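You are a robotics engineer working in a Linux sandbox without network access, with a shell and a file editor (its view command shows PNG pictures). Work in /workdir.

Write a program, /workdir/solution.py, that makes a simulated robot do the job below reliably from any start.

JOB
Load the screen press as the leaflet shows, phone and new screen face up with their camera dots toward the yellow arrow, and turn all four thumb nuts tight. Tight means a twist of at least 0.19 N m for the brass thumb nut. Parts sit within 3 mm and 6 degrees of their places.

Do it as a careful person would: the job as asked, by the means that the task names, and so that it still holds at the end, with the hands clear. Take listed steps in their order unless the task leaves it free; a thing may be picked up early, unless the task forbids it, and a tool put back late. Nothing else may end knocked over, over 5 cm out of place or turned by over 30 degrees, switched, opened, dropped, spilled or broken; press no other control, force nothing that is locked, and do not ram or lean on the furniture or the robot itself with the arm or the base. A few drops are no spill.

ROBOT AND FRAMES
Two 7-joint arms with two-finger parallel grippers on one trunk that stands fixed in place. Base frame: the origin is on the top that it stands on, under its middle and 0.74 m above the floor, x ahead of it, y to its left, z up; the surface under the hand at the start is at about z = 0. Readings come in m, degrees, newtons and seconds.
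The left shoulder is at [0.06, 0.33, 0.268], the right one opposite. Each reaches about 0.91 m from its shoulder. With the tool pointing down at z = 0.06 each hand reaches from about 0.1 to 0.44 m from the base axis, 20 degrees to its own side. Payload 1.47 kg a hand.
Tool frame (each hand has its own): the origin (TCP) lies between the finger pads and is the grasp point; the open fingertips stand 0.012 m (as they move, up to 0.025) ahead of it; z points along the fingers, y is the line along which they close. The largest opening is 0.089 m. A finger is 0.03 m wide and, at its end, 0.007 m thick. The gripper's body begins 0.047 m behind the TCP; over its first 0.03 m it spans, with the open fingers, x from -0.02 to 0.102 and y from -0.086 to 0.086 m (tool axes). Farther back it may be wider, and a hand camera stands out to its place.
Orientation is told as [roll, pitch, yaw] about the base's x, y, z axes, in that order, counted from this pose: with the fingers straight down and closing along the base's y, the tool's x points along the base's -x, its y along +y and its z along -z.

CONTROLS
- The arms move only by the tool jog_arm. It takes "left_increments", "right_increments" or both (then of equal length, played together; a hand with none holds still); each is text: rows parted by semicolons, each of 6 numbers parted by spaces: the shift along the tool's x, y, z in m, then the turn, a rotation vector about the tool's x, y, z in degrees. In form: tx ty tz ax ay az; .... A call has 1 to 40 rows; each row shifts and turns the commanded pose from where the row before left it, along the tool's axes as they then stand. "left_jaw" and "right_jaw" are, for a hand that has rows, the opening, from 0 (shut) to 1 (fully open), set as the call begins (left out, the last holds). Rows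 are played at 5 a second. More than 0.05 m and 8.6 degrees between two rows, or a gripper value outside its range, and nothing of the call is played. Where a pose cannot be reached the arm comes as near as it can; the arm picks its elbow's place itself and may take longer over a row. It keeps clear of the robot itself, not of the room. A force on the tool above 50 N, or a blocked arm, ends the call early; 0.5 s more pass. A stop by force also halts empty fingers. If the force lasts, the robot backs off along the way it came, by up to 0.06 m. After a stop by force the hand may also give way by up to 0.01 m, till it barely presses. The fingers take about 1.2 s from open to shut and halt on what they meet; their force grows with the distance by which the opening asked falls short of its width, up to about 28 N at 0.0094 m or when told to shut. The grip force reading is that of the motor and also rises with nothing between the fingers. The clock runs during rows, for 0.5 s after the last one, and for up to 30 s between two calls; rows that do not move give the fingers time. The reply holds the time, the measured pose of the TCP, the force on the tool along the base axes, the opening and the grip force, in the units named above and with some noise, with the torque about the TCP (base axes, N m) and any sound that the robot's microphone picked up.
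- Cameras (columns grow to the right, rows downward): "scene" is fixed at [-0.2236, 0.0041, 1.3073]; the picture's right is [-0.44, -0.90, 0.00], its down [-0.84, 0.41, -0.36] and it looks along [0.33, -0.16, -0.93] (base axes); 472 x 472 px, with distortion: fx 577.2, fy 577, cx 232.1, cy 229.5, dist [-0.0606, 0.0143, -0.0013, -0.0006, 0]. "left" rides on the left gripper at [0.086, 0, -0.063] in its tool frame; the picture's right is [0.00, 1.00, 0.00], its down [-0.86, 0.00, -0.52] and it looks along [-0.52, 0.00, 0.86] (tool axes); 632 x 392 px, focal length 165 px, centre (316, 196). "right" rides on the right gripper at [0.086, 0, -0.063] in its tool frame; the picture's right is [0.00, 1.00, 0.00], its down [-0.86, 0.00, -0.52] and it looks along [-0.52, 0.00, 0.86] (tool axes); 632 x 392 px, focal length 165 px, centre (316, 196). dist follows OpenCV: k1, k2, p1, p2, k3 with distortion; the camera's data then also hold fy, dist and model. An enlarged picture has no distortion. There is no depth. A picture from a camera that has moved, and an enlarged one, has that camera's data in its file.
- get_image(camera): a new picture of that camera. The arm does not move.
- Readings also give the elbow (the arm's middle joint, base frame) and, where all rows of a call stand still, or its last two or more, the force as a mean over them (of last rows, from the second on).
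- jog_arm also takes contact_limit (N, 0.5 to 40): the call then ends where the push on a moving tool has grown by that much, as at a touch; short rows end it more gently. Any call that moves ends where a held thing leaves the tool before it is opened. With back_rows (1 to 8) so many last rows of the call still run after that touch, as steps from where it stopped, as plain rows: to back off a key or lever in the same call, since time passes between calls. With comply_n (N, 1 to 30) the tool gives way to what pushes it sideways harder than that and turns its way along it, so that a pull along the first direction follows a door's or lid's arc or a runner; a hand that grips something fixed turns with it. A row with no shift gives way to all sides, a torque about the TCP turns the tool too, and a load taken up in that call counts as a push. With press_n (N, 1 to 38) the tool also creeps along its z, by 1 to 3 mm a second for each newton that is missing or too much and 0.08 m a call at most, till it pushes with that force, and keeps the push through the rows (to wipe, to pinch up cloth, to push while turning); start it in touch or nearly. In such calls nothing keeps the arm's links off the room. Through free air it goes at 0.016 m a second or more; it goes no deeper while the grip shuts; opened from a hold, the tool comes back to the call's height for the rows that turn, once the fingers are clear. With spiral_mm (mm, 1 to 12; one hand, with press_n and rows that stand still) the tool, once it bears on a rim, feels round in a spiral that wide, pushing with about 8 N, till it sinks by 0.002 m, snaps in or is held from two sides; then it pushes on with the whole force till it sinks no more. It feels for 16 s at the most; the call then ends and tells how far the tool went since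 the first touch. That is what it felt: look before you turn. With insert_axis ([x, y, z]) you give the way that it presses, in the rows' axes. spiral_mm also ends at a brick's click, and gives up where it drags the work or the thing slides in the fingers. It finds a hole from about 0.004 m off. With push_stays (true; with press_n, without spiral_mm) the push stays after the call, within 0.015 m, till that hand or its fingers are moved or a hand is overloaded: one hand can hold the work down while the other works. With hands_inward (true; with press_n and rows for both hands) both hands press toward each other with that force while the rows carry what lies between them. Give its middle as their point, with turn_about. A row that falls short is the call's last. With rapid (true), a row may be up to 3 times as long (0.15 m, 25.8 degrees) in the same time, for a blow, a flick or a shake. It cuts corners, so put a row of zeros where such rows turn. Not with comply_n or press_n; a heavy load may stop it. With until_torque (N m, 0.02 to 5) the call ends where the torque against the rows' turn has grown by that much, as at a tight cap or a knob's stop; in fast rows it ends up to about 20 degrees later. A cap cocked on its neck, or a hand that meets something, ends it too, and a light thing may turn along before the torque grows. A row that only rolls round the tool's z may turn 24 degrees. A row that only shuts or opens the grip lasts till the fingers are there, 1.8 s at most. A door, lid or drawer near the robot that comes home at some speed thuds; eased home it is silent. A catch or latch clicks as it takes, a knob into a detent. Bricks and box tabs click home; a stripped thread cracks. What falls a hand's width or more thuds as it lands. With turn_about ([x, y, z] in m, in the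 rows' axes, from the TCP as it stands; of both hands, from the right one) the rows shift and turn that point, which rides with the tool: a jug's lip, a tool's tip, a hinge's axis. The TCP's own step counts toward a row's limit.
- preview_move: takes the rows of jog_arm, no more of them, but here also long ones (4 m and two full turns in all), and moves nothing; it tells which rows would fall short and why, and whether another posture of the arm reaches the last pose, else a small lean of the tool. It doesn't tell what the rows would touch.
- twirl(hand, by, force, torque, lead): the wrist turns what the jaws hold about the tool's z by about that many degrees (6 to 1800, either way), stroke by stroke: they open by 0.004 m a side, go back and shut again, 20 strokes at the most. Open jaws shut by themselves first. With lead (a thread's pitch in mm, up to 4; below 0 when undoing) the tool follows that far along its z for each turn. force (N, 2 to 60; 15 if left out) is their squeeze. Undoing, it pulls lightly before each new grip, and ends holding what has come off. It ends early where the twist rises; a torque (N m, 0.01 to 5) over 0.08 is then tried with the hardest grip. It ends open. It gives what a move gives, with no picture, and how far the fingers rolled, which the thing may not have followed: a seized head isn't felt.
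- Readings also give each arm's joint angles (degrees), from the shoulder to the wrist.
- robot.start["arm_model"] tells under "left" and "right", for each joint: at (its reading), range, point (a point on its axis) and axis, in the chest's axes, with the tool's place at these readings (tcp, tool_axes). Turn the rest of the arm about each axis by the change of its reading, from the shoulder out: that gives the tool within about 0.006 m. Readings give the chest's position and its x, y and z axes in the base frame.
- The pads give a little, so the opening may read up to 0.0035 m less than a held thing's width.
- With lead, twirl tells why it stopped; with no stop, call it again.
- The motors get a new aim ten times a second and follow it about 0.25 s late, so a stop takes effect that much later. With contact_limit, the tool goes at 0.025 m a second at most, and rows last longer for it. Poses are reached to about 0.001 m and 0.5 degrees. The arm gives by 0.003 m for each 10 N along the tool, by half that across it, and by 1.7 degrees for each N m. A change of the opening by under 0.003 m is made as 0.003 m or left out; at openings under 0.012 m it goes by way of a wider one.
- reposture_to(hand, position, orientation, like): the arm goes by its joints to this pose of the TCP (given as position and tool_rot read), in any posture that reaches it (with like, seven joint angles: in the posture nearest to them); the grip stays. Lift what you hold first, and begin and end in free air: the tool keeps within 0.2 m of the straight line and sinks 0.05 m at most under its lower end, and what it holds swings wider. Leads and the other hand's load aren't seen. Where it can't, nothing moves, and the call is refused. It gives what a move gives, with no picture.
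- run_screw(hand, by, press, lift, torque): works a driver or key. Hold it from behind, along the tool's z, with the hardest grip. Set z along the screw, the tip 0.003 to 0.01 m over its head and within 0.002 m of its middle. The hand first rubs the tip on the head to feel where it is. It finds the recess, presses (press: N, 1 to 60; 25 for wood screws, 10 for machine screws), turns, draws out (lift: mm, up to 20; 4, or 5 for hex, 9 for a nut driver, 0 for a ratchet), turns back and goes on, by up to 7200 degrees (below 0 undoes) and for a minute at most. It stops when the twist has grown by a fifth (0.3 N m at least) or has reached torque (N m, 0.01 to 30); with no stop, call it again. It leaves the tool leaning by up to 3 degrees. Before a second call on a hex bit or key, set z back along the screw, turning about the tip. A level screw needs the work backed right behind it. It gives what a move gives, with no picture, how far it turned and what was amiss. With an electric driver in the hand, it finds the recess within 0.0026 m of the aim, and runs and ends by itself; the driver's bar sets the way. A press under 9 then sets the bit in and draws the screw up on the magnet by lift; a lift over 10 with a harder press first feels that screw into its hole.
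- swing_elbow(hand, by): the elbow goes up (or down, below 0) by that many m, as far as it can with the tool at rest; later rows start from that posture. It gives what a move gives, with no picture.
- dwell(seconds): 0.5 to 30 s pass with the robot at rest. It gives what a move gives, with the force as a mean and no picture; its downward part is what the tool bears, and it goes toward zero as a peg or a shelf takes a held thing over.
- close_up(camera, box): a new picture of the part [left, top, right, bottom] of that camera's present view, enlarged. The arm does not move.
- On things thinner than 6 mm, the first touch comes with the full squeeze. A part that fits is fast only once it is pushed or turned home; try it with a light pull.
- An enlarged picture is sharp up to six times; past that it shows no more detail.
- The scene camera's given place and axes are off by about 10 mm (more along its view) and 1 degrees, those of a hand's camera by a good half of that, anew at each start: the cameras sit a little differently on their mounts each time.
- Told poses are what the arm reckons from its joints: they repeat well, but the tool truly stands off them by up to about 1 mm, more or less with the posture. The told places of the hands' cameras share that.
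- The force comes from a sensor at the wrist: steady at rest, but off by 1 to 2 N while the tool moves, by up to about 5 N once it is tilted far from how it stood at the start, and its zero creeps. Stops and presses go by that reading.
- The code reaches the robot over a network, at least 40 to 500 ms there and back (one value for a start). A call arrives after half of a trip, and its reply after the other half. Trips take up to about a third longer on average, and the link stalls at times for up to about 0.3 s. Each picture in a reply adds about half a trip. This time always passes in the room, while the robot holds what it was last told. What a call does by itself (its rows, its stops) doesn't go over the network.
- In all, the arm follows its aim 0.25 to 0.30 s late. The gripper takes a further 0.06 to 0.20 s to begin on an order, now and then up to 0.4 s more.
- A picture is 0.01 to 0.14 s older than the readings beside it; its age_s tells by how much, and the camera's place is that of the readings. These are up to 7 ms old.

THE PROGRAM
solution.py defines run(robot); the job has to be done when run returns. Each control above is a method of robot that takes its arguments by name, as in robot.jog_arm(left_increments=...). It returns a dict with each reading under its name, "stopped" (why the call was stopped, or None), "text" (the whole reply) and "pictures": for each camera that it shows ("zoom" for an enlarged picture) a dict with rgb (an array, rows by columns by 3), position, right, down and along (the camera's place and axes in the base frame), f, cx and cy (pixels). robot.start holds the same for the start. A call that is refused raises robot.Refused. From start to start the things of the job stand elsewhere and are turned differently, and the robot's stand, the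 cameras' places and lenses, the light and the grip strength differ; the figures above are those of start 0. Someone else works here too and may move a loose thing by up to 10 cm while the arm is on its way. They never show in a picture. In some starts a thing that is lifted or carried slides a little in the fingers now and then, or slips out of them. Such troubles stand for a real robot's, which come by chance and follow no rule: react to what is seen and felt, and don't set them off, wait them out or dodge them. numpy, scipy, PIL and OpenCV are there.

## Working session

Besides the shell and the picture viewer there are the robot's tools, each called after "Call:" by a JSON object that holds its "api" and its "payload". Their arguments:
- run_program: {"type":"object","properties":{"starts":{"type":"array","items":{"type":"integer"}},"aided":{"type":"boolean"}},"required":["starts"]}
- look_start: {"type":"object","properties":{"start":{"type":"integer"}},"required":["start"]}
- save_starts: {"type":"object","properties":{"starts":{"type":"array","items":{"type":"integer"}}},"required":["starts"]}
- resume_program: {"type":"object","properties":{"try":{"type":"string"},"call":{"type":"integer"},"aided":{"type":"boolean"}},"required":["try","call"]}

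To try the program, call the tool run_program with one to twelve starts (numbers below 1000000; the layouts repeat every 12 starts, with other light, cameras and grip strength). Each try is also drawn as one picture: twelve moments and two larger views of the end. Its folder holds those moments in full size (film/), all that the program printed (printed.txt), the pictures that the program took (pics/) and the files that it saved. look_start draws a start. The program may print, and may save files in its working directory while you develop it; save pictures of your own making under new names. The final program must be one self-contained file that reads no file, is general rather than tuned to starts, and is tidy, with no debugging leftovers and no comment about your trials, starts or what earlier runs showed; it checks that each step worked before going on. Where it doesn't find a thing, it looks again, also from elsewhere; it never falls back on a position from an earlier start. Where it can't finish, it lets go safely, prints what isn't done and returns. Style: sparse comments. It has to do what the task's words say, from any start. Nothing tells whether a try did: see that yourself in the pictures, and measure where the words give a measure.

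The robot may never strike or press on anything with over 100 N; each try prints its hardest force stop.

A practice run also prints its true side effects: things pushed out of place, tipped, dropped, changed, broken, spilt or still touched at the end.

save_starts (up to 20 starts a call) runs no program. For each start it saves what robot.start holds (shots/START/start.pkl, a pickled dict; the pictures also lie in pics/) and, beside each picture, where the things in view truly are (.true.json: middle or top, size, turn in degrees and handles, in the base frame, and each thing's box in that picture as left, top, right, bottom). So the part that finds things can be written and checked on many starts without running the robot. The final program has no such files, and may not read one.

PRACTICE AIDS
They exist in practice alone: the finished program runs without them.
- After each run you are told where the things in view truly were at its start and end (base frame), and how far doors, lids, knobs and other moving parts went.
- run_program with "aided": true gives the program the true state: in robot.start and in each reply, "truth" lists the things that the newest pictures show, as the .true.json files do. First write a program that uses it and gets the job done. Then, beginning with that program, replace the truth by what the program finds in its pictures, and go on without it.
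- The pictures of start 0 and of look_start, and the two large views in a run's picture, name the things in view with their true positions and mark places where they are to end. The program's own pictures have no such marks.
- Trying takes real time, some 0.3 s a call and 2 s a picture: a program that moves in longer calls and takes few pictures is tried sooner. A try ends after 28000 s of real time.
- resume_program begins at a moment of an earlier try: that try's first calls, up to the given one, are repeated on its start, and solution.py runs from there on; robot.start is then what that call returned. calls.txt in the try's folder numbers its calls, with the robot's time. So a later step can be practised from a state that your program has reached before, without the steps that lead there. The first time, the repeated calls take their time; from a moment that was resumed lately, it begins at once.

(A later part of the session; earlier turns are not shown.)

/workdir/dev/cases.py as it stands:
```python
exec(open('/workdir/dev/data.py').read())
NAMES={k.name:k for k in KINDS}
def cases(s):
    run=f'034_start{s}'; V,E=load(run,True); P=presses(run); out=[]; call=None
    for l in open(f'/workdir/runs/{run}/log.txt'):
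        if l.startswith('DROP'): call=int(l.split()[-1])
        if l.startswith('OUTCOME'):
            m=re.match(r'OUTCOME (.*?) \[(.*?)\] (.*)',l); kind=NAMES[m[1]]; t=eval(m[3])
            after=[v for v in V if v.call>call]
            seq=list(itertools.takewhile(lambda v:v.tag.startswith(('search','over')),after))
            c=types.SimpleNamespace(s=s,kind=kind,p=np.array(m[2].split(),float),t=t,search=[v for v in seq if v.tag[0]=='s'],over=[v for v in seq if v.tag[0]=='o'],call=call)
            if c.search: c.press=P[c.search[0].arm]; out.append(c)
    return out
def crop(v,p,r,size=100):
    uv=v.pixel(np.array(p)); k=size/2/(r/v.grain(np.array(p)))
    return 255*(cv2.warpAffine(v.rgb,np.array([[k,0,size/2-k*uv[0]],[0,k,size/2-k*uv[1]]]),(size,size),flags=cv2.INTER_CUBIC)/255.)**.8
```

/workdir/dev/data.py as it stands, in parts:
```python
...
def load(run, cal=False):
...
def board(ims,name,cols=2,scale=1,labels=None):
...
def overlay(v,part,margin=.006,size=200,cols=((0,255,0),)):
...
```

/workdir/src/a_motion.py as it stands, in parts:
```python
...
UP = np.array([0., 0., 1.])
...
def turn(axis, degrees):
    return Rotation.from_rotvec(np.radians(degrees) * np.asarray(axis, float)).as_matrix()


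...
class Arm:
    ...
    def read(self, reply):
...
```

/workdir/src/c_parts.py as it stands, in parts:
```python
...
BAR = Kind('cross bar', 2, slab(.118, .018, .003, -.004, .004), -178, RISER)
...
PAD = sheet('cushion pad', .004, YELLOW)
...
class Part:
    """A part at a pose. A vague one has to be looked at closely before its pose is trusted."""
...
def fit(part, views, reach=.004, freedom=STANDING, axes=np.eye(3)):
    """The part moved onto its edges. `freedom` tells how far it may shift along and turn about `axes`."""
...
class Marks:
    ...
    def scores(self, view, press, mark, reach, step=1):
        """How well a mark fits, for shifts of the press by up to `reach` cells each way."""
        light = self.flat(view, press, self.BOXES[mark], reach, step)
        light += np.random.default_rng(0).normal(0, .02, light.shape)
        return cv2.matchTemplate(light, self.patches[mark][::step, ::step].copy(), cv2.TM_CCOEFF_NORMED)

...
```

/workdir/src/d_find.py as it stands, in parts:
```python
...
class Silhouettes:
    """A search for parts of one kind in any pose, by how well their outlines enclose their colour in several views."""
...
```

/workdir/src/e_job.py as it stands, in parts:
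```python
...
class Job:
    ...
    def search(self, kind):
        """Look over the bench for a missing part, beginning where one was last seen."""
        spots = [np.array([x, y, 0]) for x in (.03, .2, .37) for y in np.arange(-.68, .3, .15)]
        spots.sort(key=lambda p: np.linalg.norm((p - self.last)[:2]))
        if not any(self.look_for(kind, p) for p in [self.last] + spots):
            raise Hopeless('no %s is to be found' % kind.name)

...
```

View /workdir/v/a.png

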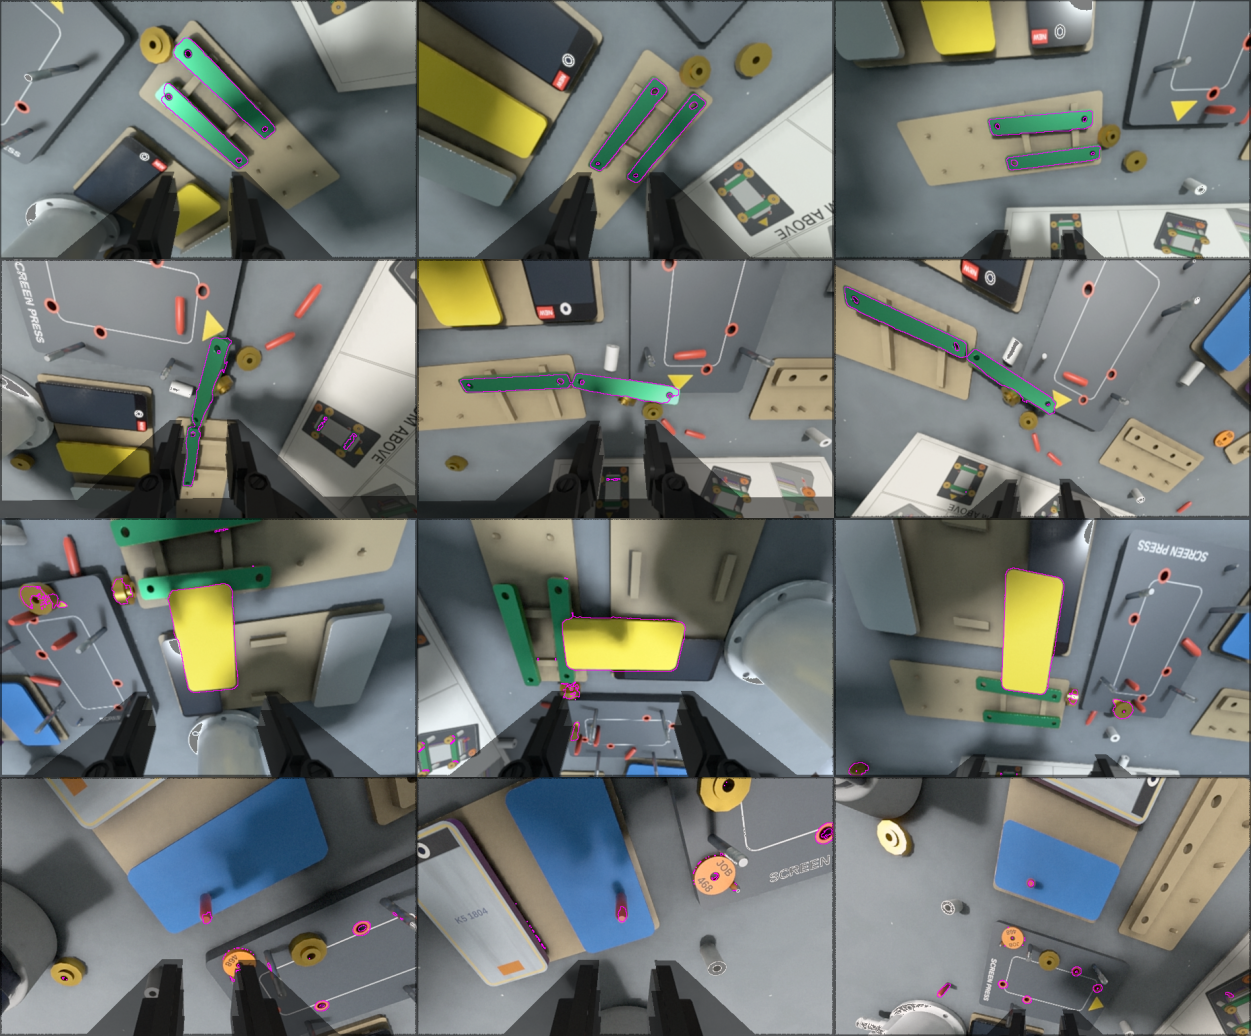

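```bash
cd /workdir && cat > /tmp/a.py <<'E'
exec(open('dev/cases.py').read())
ims=[]
for s,k,n in ((64,BAR,0),(64,BAR,1),(69,BAR,0),(68,PAD,0)):
    c=[c for c in cases(s) if c.kind is k and c.t][n]
    vs=c.over+c.search[:1]; S=Silhouettes(vs,k)
    p=Part(k,c.t[0],turn(UP,c.t[1]+90*(k is PAD))); f=fit(p,vs,.003,(.003,.003,.001,0,0,.1))
    print(f.p-p.p,f.match,[fit(f,[v],.002,(0,0,0,0,0,0)).match for v in vs],S.scores(f.p[None],f.R[None],.001),[Silhouettes([v],k).scores(f.p[None],f.R[None],.001) for v in vs])
    ims+=[overlay(v,f,size=400) for v in vs]
board(ims[:6],'a',3,1)
E
python /tmp/a.py
```

```text
[ 0.0013 -0.0023  0.0019] 0.5610956542934833 [np.float64(0.518666781942896), np.float64(0.4944610166102556), np.float64(0.6479195051241976)] [0.1998] [array([0.1441]), array([-0.0238]), array([0.479])]
[ 0.0005 -0.0011  0.0013] 0.5461761329038086 [np.float64(0.5115657527136849), np.float64(0.7659824631805725), np.float64(0.3824388184195757)] [0.3154] [array([0.2995]), array([0.2404]), array([0.4064])]
[ 0.0015 -0.0011  0.0022] 0.6037508149954056 [np.float64(0.4699987467214415), np.float64(0.565172528686955), np.float64(0.774425369077747)] [0.0977] [array([-0.2792]), array([0.0381]), array([0.5342])]
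[0.0005 0.0006 0.0015] 0.5424258428722274 [np.float64(0.5349424701627883), np.float64(0.4243390549301152), np.float64(0.6638633088583605)] [0.5803] [array([0.55]), array([0.648]), array([0.543])]
```

View /workdir/v/a.png

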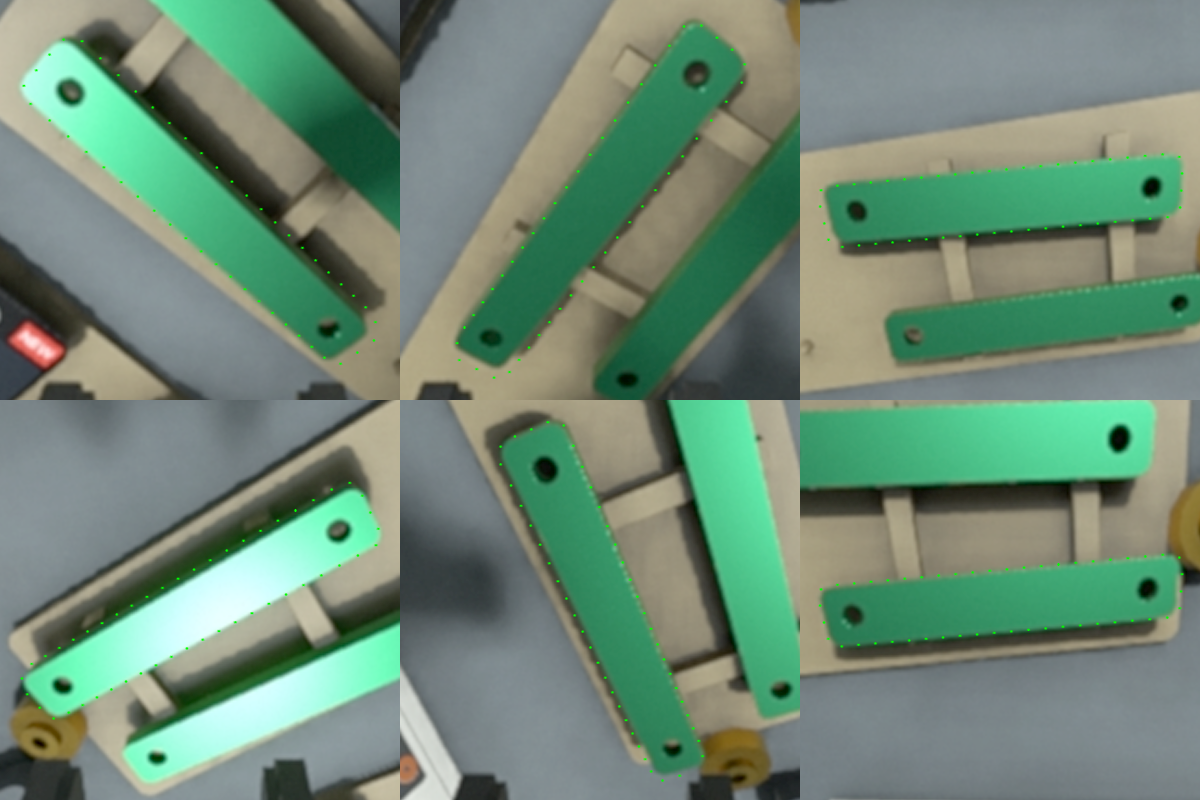

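```bash
cd /workdir && cat > /tmp/a.py <<'E'
exec(open('dev/cases.py').read())
e0=Part.edges
def e1(self):
    return [(self.kind.hull[self.kind.hull[:,2]>0],self.kind.tint)] if self.kind is BAR else e0(self)
R={0:[],1:[]}
for run in [f'034_start{s}' for s in range(62,70)]+['032_start48','032_start49']:
    V,E=load(run,True)
    for i,v in enumerate(V):
        if v.tag=='near cross bar':
            vs=[w for w in V[i-2:i] if w.tag=='hover cross bar']+[v]
            t=min([t for t in v.truth if 'bar' in t['name']],key=lambda t:np.linalg.norm((t['centre']-v.tool.p)[:2]),default=None)
            if not t or t.get('tilt',0)>1: continue
            p=Part(BAR,t['centre'],turn(UP,t['yaw']))
            for k,e in enumerate((e0,e1)):
                Part.edges=e
                f=fit(p,vs,.003,(.003,.003,.0005,0,0,.1)); R[k].append([*((f.p-p.p)@p.R*1e3),f.match,fit(p,vs[-1:],.004).match])
for k in R: a=np.array(R[k]); print(k,len(a),a.mean(0),a.std(0),np.abs(a).max(0),a.min(0))
E
python /tmp/a.py
```

```text
0 21 [-0.2913  1.0661 -1.1463  0.744   0.738 ] [1.0275 0.5517 0.2796 0.0465 0.0545] [2.0105 2.2282 1.7497 0.8096 0.8373] [-2.0105  0.0434 -1.7497  0.6486  0.6532]
1 21 [ 0.1752  1.016  -1.4452  0.7663  0.7412] [0.8391 0.5346 0.3927 0.0529 0.0603] [1.4457 2.2013 2.1952 0.851  0.8384] [-1.3273  0.0913 -2.1952  0.6808  0.6569]
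```

```bash
cd /workdir && cat build.sh && wc -l src/*.py && cat src/a_motion.py
```

```text
#!/bin/bash
cd /workdir
if [ "$1" = final ]; then cat src/[a-z]_*.py | grep -v '#DEV' | sed -E 's/^    (.*)  #DEDENT$/\1/' > solution.py
else cat src/[a-z]_*.py src/dev.py $1 > solution.py; fi
python -m py_compile solution.py && wc -l solution.py
  419 src/a_motion.py
   95 src/b_camera.py
  302 src/c_parts.py
  293 src/d_find.py
   50 src/dev.py
  703 src/e_job.py
 1862 total
"""Load the screen press as its leaflet shows and tighten the four thumb nuts."""
import collections
import contextlib
import functools
import itertools
import math
import re

import cv2
import numpy as np
from scipy.ndimage import gaussian_filter1d, map_coordinates
from scipy.optimize import least_squares
from scipy.spatial.transform import Rotation

UP = np.array([0., 0., 1.])
OPEN = .0889
HOVER = .125
CLUTTER = .066
Pose = collections.namedtuple('Pose', 'p R')


class Trouble(Exception):
    """A step did not work, but may be tried again."""


class Unreachable(Trouble):
    """The arm has no way to a pose."""


class Hopeless(Exception):
    """The job cannot go on."""


def unit(v):
    return v / np.linalg.norm(v, axis=-1, keepdims=True)


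def wrap(a):
    return (a + 180) % 360 - 180


def turn(axis, degrees):
    return Rotation.from_rotvec(np.radians(degrees) * np.asarray(axis, float)).as_matrix()


def angle_of(R):
    return math.degrees(Rotation.from_matrix(R).magnitude())


def heading(v):
    return math.degrees(math.atan2(v[1], v[0]))


def level(degrees):
    return np.array([math.cos(math.radians(degrees)), math.sin(math.radians(degrees)), 0.])


def tool_axes(side, lean=0.):
    """Fingers down and the camera toward the heading `side`; `lean` tips the body that way too."""
    return turn(UP, side) @ turn([0, 1, 0], lean) @ np.diag([1., -1., -1.])


def tip_depth(opening):
    """How far the fingertips stand ahead of the TCP."""
    return math.sqrt(.055 ** 2 - (.0355 - (OPEN - opening) / 2) ** 2) - .0300


# ---------------------------------------------------------------- kinematics

SHOULDER = {'left': np.array([.06, .33, .268]), 'right': np.array([.06, -.33, .268])}
SENSE = {'left': -1, 'right': 1}
UPPER, FORE = np.array([.0525, 0, .293]), np.array([-.0775, 0, .3425])
WRIST_OFFSET, HAND_LENGTH = .076, .2468
LOW = np.array([-175, -116, -175, -3, -175, -95, -175.])
HIGH = np.array([175, 118, 175, 181, 175, 178, 175.])
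PLAIN, FOLDED = (0, 25, -25), (-150, -142, -160, -168, -130, -115)
HOME = {'left': np.array([.33, .36, .18]), 'right': np.array([.28, -.54, .18])}


def forward(name, q):
    """TCP, tool axes and balls (x, y, z, radius) round the links, for rows of joint angles."""
    q = np.radians(np.atleast_2d(q))
    R, frames = np.eye(3), []
    for j in range(7):
        R = R @ Rotation.from_rotvec(q[:, j, None] * ([0, 1, 0] if j % 2 else SENSE[name] * UP)).as_matrix()
        frames.append(R)
    shoulder = SHOULDER[name]
    elbow = shoulder + frames[2] @ UPPER
    wrist = elbow + frames[3] @ FORE
    neck = wrist - WRIST_OFFSET * frames[5][:, :, 0]
    links = ((shoulder, 0, [(0, s * .045, 0, .06) for s in (-1, 1)]),
             (shoulder, 2, [(0, 0, z, .058) for z in (.1, .2)]),
             (elbow, 3, [(0, s * .045, 0, .058) for s in (-1, 1)] + [(-.0775, 0, z, .052) for z in (.06, .15, .24)]),
             (wrist, 4, [(0, s * .045, 0, .05) for s in (-1, 1)]),
             (neck, 6, [(0, 0, z, .045) for z in (0, .05, .1)]))
    balls = [np.c_[base + frames[j] @ b[:3], np.full(len(q), b[3])] for base, j, some in links for b in some]
    return neck + HAND_LENGTH * R[:, :, 2], R * [-1, -1, 1], np.stack(balls, 1)


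def inverse(name, p, R, swivel):
    """Joint angles for a pose. The wrist stands `swivel` degrees round the tool from the shoulder's side."""
    sense, z = SENSE[name], R[:, 2]
    neck = p - HAND_LENGTH * z
    back = (SHOULDER[name] - neck) * [1, 1, 0]
    aside = turn(-z, swivel * sense) @ unit(back - z * (back @ z))
    wrist, axis6 = neck + WRIST_OFFSET * aside, np.cross(z, aside)
    span = np.linalg.norm(wrist - SHOULDER[name])
    upper, fore = np.linalg.norm(UPPER), np.linalg.norm(FORE)
    if not abs(upper - fore) < span < upper + fore:
        return []
    line = (wrist - SHOULDER[name]) / span
    bend = math.acos((span ** 2 + fore ** 2 - upper ** 2) / (2 * span * fore)) + math.atan2(-FORE[0], FORE[2])
    flat = line - axis6 * (line @ axis6)
    c = math.cos(bend) / np.linalg.norm(flat)
    if abs(c) > 1:
        return []
    across = math.sqrt(1 - c * c) * np.cross(axis6, unit(flat))
    axis5 = c * unit(flat) - across * np.sign(across[2])
    axis4 = unit(np.cross(line, axis5))
    elbow = wrist - FORE[2] * axis5 - FORE[0] * np.cross(axis4, axis5)
    axis3 = turn(axis4, -math.degrees(math.atan2(UPPER[0], UPPER[2]))) @ unit(elbow - SHOULDER[name])

    def angle(a, b, axis):
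        return math.degrees(math.atan2(np.cross(a, b) @ axis, a @ b))

    rest = [angle(axis3, axis5, axis4) % 360, sense * angle(axis4, axis6, axis5), angle(axis5, z, axis6),
            sense * angle(axis6, -R[:, 1], z)]
    axis2 = unit(np.cross(UP, axis3))
    found = [np.r_[sense * angle(np.array([0, 1., 0]), a, UP), angle(UP, axis3, a), sense * angle(a, axis4, axis3), rest]
             for a in (-axis2, axis2)]
    q = min(found, key=lambda q: abs(q[0]) + abs(q[2]))
    return [q] if (q > LOW + 4).all() and (q < HIGH - [5, 5, 5, 3, 5, 5, 8]).all() else []


def finger_points(opening):
    tip, y = tip_depth(opening), opening / 2
    side = [(x, y + t, tip - up) for x in np.linspace(-.015, .015, 7)
            for t, up in ((.001, 0), (.007, 0), (.007, .007), (.0125, .013), (.0125, .025), (.0125, .036), (.019, .046))]
    return np.array([(a, s * b, c) for a, b, c in side for s in (-1, 1)])


def body_points(opening):
    points = [(x * half, y, z) for half, z in ((.02, -.042), (.026, -.07), (.034, -.1))
              for x in (-1, 1) for y in np.linspace(-.052, .052, 5)]
    points += [(0, s * (.054 + .37 * opening), -.035 - .35 * opening) for s in (-1, 1)]
    points += [(x, y, z) for x, z in ((.075, -.055), (.102, -.047), (.106, -.075), (.09, -.12), (.06, -.13))
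               for y in (-.018, .018)]
    points += [(-.055, y, z) for y in (-.015, .015) for z in (-.08, -.12)]
    return np.array(points)


def box_distance(P, middle, half):
    d = np.abs(P - middle) - half
    return np.linalg.norm(np.maximum(d, 0), axis=-1) + np.minimum(d.max(-1), 0)


def post_distance(P, xy, radius, top):
    d = np.stack([np.linalg.norm(P[..., :2] - xy[:2], axis=-1) - radius, P[..., 2] - top], -1)
    return np.linalg.norm(np.maximum(d, 0), axis=-1) + np.minimum(d.max(-1), 0)


def trunk_distance(P):
    """Distance from the robot's mast, and from the columns of its arms with the space that it keeps round them."""
    x, y, z = np.moveaxis(P, -1, 0)
    gaps = [np.hypot(x + .015 + .25 * np.maximum(z - .125, 0), y) - .024, post_distance(P, np.zeros(2), .052, .05),
            post_distance(P, np.zeros(2), .042, .09), box_distance(P, [-.019, 0, .106], [.091, .027, .022])]
    for base in SHOULDER.values():
        guard = np.minimum(post_distance(P, base, .08, .1), post_distance(P, base, .069, .13))
        gaps += [post_distance(P, base, .065, .014), post_distance(P, base, .048, .33), np.maximum(guard, .033 - z),
                 box_distance(P, base * [1, 1, 0] + [-.06, 0, .02], [.045, .03, .03])]
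    return np.min(gaps, 0)


class Room:
    """What stands fixed round the arms."""
    LEAFLET_WIDTH, LEAFLET_HEIGHT, LEAFLET_SLOPE = .43, .262, 58.

    def __init__(self):
        self.leaflet = None

    def leaflet_distance(self, P):
        foot, facing, half = (np.array([.43, -.15, 0]), 0., .33) if self.leaflet is None else self.leaflet
        d = (P - foot) @ turn(UP, facing)
        slope = level(self.LEAFLET_SLOPE)
        d = np.stack([d[..., 2] * slope[0] - d[..., 0] * slope[1], np.abs(d[..., 1]) - half,
                      d[..., 2] - self.LEAFLET_HEIGHT], -1)
        return np.linalg.norm(np.maximum(d, 0), axis=-1) + np.minimum(d.max(-1), 0)

    def distance(self, P):
        """Distance from the walls, the furniture behind and the leaflet."""
        x, y, z = np.moveaxis(P, -1, 0)
        return np.min([.625 - x, y + .82, .56 - y, np.maximum(x + .15, z - .36), self.leaflet_distance(P)], 0)

    def shows(self, camera, P):
        """Whether points lie on the bench with nothing fixed in front of them."""
        ray = P[..., None, :] + np.linspace(0, .8, 12)[:, None] * (camera - P[..., None, :])
        gap = np.minimum(self.distance(ray), trunk_distance(ray)).min(-1)
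        return (gap > 0) & (P[..., 0] > -.13) & (P[..., 1] < .325)


def row_text(rows):
    return '; '.join(' '.join('%.6f' % v for v in row) for row in rows)


class Arm:
    def __init__(self, robot, name, room):
        self.robot, self.name, self.room = robot, name, room
        self.other = None
        self.load = np.empty((0, 3))
        self.parked = forward(name, self.home_posture(PLAIN if name == 'left' else FOLDED))[2][0]
        self.read(robot.start)
        self.jaw = self.opening

    def read(self, reply):
        name = self.name
        self.reply = reply
        self.p = np.array(reply[name + '_position'], float)
        self.R = Rotation.from_euler('xyz', reply[name + '_tool_rot'], degrees=True).as_matrix() * [-1, 1, -1]
        self.q = np.array(reply[name + '_joint angles'], float)
        self.opening = reply[name + '_opening']
        self.force = np.array(reply.get(name + '_mean force', reply[name + '_force']), float)
        self.torque = np.array(reply[name + '_wrist_torque'], float)
        return reply

    @property
    def pose(self):
        return Pose(self.p, self.R)

    def distance(self, P):
        """Distance of points from the room, the trunk and the other arm, which waits at its home."""
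        balls = self.other.parked
        other = (np.linalg.norm(P[..., None, :] - balls[:, :3], axis=-1) - balls[:, 3]).min(-1) - .04
        return np.min([self.room.distance(P) - .008, trunk_distance(P), other], 0)

    def hand_points(self, p, R, opening):
        points = np.r_[body_points(opening), finger_points(opening)[::5], self.load]
        return p[:, None] + points @ R.transpose(0, 2, 1)

    def clearance(self, q, opening):
        """Least distance from anything, for each row of joint angles."""
        p, R, balls = forward(self.name, q)
        P, links = self.hand_points(p, R, opening), balls[:, 4:]
        heights = links[..., 2] + np.eye(links.shape[1])[-1] * .025 - CLUTTER
        fixed = (np.minimum(self.distance(links[..., :3]), heights) - links[..., 3]).min(1)
        end = np.concatenate([np.dstack([P, np.zeros(P.shape[:2])]), balls[:, 9:]], 1)
        own = np.linalg.norm(end[:, :, None, :3] - balls[:, None, :4, :3], axis=-1) - end[..., 3:] - balls[:, None, :4, 3]
        fore = np.linalg.norm(P[:, :, None] - balls[:, None, 6:9, :3], axis=-1) - balls[:, None, 6:9, 3]
        return np.min([self.distance(P).min(1), fixed, own.min((1, 2)) + .004, fore.min((1, 2)) + .004], 0)

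    def posture(self, poses, wrists, opening=None):
        """A posture for the first pose from which the others can be reached as well; or None."""
        for swivel in wrists:
            found = []
            for p, R in poses:
                found += inverse(self.name, p, R, swivel)
            if len(found) == len(poses) and np.ptp(found, axis=0)[6] < 90:
                if self.clearance(np.array(found), opening or self.opening).min() > 0:
                    return found[0]

    @staticmethod
    def wrists_of(q):
        return FOLDED if abs(q[4]) > 90 else PLAIN

    def polar(self, pose):
        """A pose as bearing and distance from the shoulder, height, the camera's heading and the tool's tilt."""
        d, tilt = pose.p - SHOULDER[self.name], Rotation.align_vectors(pose.R[:, 2], -UP)[0]
        return np.r_[heading(d), np.hypot(*d[:2]), pose.p[2], heading(tilt.inv().apply(pose.R[:, 0])),
                     tilt.as_rotvec(degrees=True)[:2]]

    def last_joint(self, state):
        """About where the last joint would stand at a polar pose."""
        d = state - self.polar(self.pose)
        return self.q[6] - SENSE[self.name] * (d[3] - d[0])

    def path(self, stops, pace=1.):
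        """Places and axes of the rows that lead evenly through some polar poses."""
        states = []
        for a, b in zip(stops, stops[1:]):
            d = b - a
            length = np.linalg.norm([math.radians(d[0]) * max(a[1], b[1]), d[1], d[2]])
            states += list(np.linspace(a, b, int(max(length / .035, np.linalg.norm(d[3:]) / 7.8) / pace) + 2)[1:])
        places = [SHOULDER[self.name] * [1, 1, 0] + s[1] * level(s[0]) + s[2] * UP for s in states]
        return np.array(places), np.array([turn([s[4], s[5], 0], 1) @ tool_axes(s[3]) for s in states])

    def gaps(self, stops):
        """The clearance of the hand along a path."""
        return self.distance(self.hand_points(*self.path([stops[0]] + stops), self.opening)).min(1)

    def ways_out(self, state):
        """Lists of polar poses that lead from one into the open."""
        x, y, z = self.path([state, state])[0][0]
        wide = self.polar(Pose(np.array([np.clip(x, .26, .31), y, max(z, HOVER)]), tool_axes(0)))
        outward = state + [0, max(0, .2 - state[1]), 0, 0, 0, 0]
        return [[]] + [first + [wide + [0, 0, 0, state[3] + along, 0, 0]]
                       for first in ([], [outward]) for along in {0, round(wide[0] - state[0])}]

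    def routes(self, goal, last_joint):
        """The clear routes to a pose, the shorter ones first."""
        start, end = self.polar(self.pose), self.polar(goal)
        end[3] += 360 * round(SENSE[self.name] * (self.last_joint(end) - last_joint) / 360)
        routes = [[start, *a, *b[::-1], end] for a in self.ways_out(start) for b in self.ways_out(end)]
        for stops in sorted(routes, key=lambda stops: len(self.path(stops, 2)[0]) + len(stops)):
            if all(abs(self.last_joint(stop)) < 178 for stop in stops[1:-1]):
                gaps = self.gaps(stops)
                if gaps.min() > min(.008, gaps[0] - .001, gaps[-1] - .001):
                    yield stops

    def can_follow(self, places, axes):
        """Whether the robot itself finds all these poses in reach."""
        text = self.robot.preview_move(**{self.name + '_increments': row_text(self.rows(places, axes))})['text']
        if 'fall short' in text: log('preview', self.name, self.q.round(), len(places), places[-1].round(3), round(heading(axes[-1][:, 0])), text[:REFUSAL].replace('\n', ' '))  #DEV
        return 'fall short' not in text

    def try_routes(self, goal, last_joint, then=()):
        for stops in itertools.islice(self.routes(goal, last_joint), 3):
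            places, axes = self.path(stops, 3)
            if self.can_follow([*places, *then], [*axes] + [goal.R] * len(then)):
                stopped = self.follow(*self.path(stops, 1 if not len(self.load) else .8))['stopped']
                if stopped:
                    raise Trouble(stopped)
                if np.linalg.norm(self.p - goal.p) > .005: log('fell short', self.name, self.q, goal.p, self.p)  #DEV
                return np.linalg.norm(self.p - goal.p) < .01
        return False

    def travel(self, goal, q, then=()):
        """Go through free air to a pose for which q is a posture, provided that the places `then` are in reach from it."""
        wrists = self.wrists_of(q)
        if wrists is self.wrists_of(self.q) and self.try_routes(goal, q[6], then):
            return
        if not (self.reposture(wrists) and self.try_routes(goal, q[6], then)):
            raise Unreachable('the %s arm finds no way' % self.name)

    def park(self, last_joint=None):
        if last_joint is None and np.linalg.norm(self.p - HOME[self.name]) < .02:
            return
        last_joint = np.clip(self.q[6], -120, 120) if last_joint is None else last_joint
        home = self.polar(Pose(HOME[self.name], tool_axes(0)))
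        goal = Pose(HOME[self.name], tool_axes(SENSE[self.name] * (self.last_joint(home) - last_joint)))
        if not self.try_routes(goal, last_joint):
            self.go(np.r_[self.p[:2], max(self.p[2], goal.p[2])])
            self.swing(self.home_posture(self.wrists_of(self.q)))

    def home_posture(self, wrists):
        side = heading(HOME[self.name] - SHOULDER[self.name]) + wrists[0] * SENSE[self.name]
        return inverse(self.name, HOME[self.name], tool_axes(side), wrists[0])[0]

    def reposture(self, wrists):
        """Take up the standard posture in the open; tells whether that changed anything."""
        q = self.home_posture(wrists)
        if np.abs(q - self.q).max() < 10:
            return False
        self.park(q[6])
        self.swing(q)
        return True

    def swing(self, q):
        """Go by the joints to a posture, in short stretches where the robot refuses a long one."""
        (p,), (R,), _ = forward(self.name, q)
        angles = Rotation.from_matrix(R * [-1, 1, -1]).as_euler('xyz', degrees=True)
        try:
            self.read(self.robot.reposture_to(hand=self.name, position=p.tolist(), orientation=angles.tolist(), like=q.tolist()))
        except self.robot.Refused:
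            log('refused', self.name, self.q.round(), q.round(), p.round(3))  #DEV
            if np.abs(q - self.q).max() < 25:
                raise Unreachable('the %s arm is refused its way' % self.name) from None
            self.swing((self.q + q) / 2)
            self.swing(q)
        if np.abs(q - self.q).max() > 25: log('other posture', self.name, q.round(), self.q)  #DEV
        if self.reply['stopped']:
            raise Trouble(self.reply['stopped'])

    def jog(self, rows, **options):
        return self.read(self.robot.jog_arm(**{self.name + '_increments': row_text(rows)}, **options))

    def rows(self, places, axes):
        poses = [self.pose, *zip(places, axes)]
        return [np.r_[(b - a) @ A, Rotation.from_matrix(A.T @ B).as_rotvec(degrees=True)]
                for (a, A), (b, B) in zip(poses, poses[1:])]

    def follow(self, places, axes, rest=1, **options):
        """Jog through a row of poses."""
        rows = self.rows(places, axes) + [np.zeros(6)] * rest
        for first in range(0, len(rows), 40):
            if self.jog(rows[first:first + 40], **options)['stopped']:
                break
        return self.reply

    def roll(self, degrees):
        """Turn the tool about its own axis."""
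        count = int(abs(degrees) / 16) + 1
        if self.jog([[0, 0, 0, 0, 0, degrees / count]] * count + [np.zeros(6)])['stopped']:
            raise Trouble(self.reply['stopped'])

    def move(self, p, R=None, step=.03, **options):
        """Go in a straight line; returns why the move was stopped, if it was."""
        spin = np.zeros(3) if R is None else Rotation.from_matrix(self.R.T @ R).as_rotvec(degrees=True)
        n = int(max(np.linalg.norm(p - self.p) / step, np.linalg.norm(spin) / 7)) + 1
        shares = np.arange(1, n + 1) / n
        return self.follow([self.p + t * (p - self.p) for t in shares], [self.R @ turn(spin, t) for t in shares],
                           **options)['stopped']

    def go(self, p, R=None, **options):
        stopped = self.move(p, R, **options)
        if stopped or np.linalg.norm(self.p - p) > .005:
            raise Trouble(stopped or 'the %s arm fell short' % self.name)

    def settle(self, p, R, within=.0002):
        for _ in range(4):
            if np.linalg.norm(self.p - p) < within and angle_of(self.R.T @ R) < .25:
                break
            self.go(p, R, rest=2)

    def rest(self):
        self.jog([np.zeros(6)] * 3)

    def grip(self, opening):
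        self.jaw = float(np.clip(opening, 0, OPEN))
        rows = 3 + int(abs(self.opening - self.jaw) / .014)
        self.jog([np.zeros(6)] * rows, **{self.name + '_jaw': self.jaw / OPEN})
```

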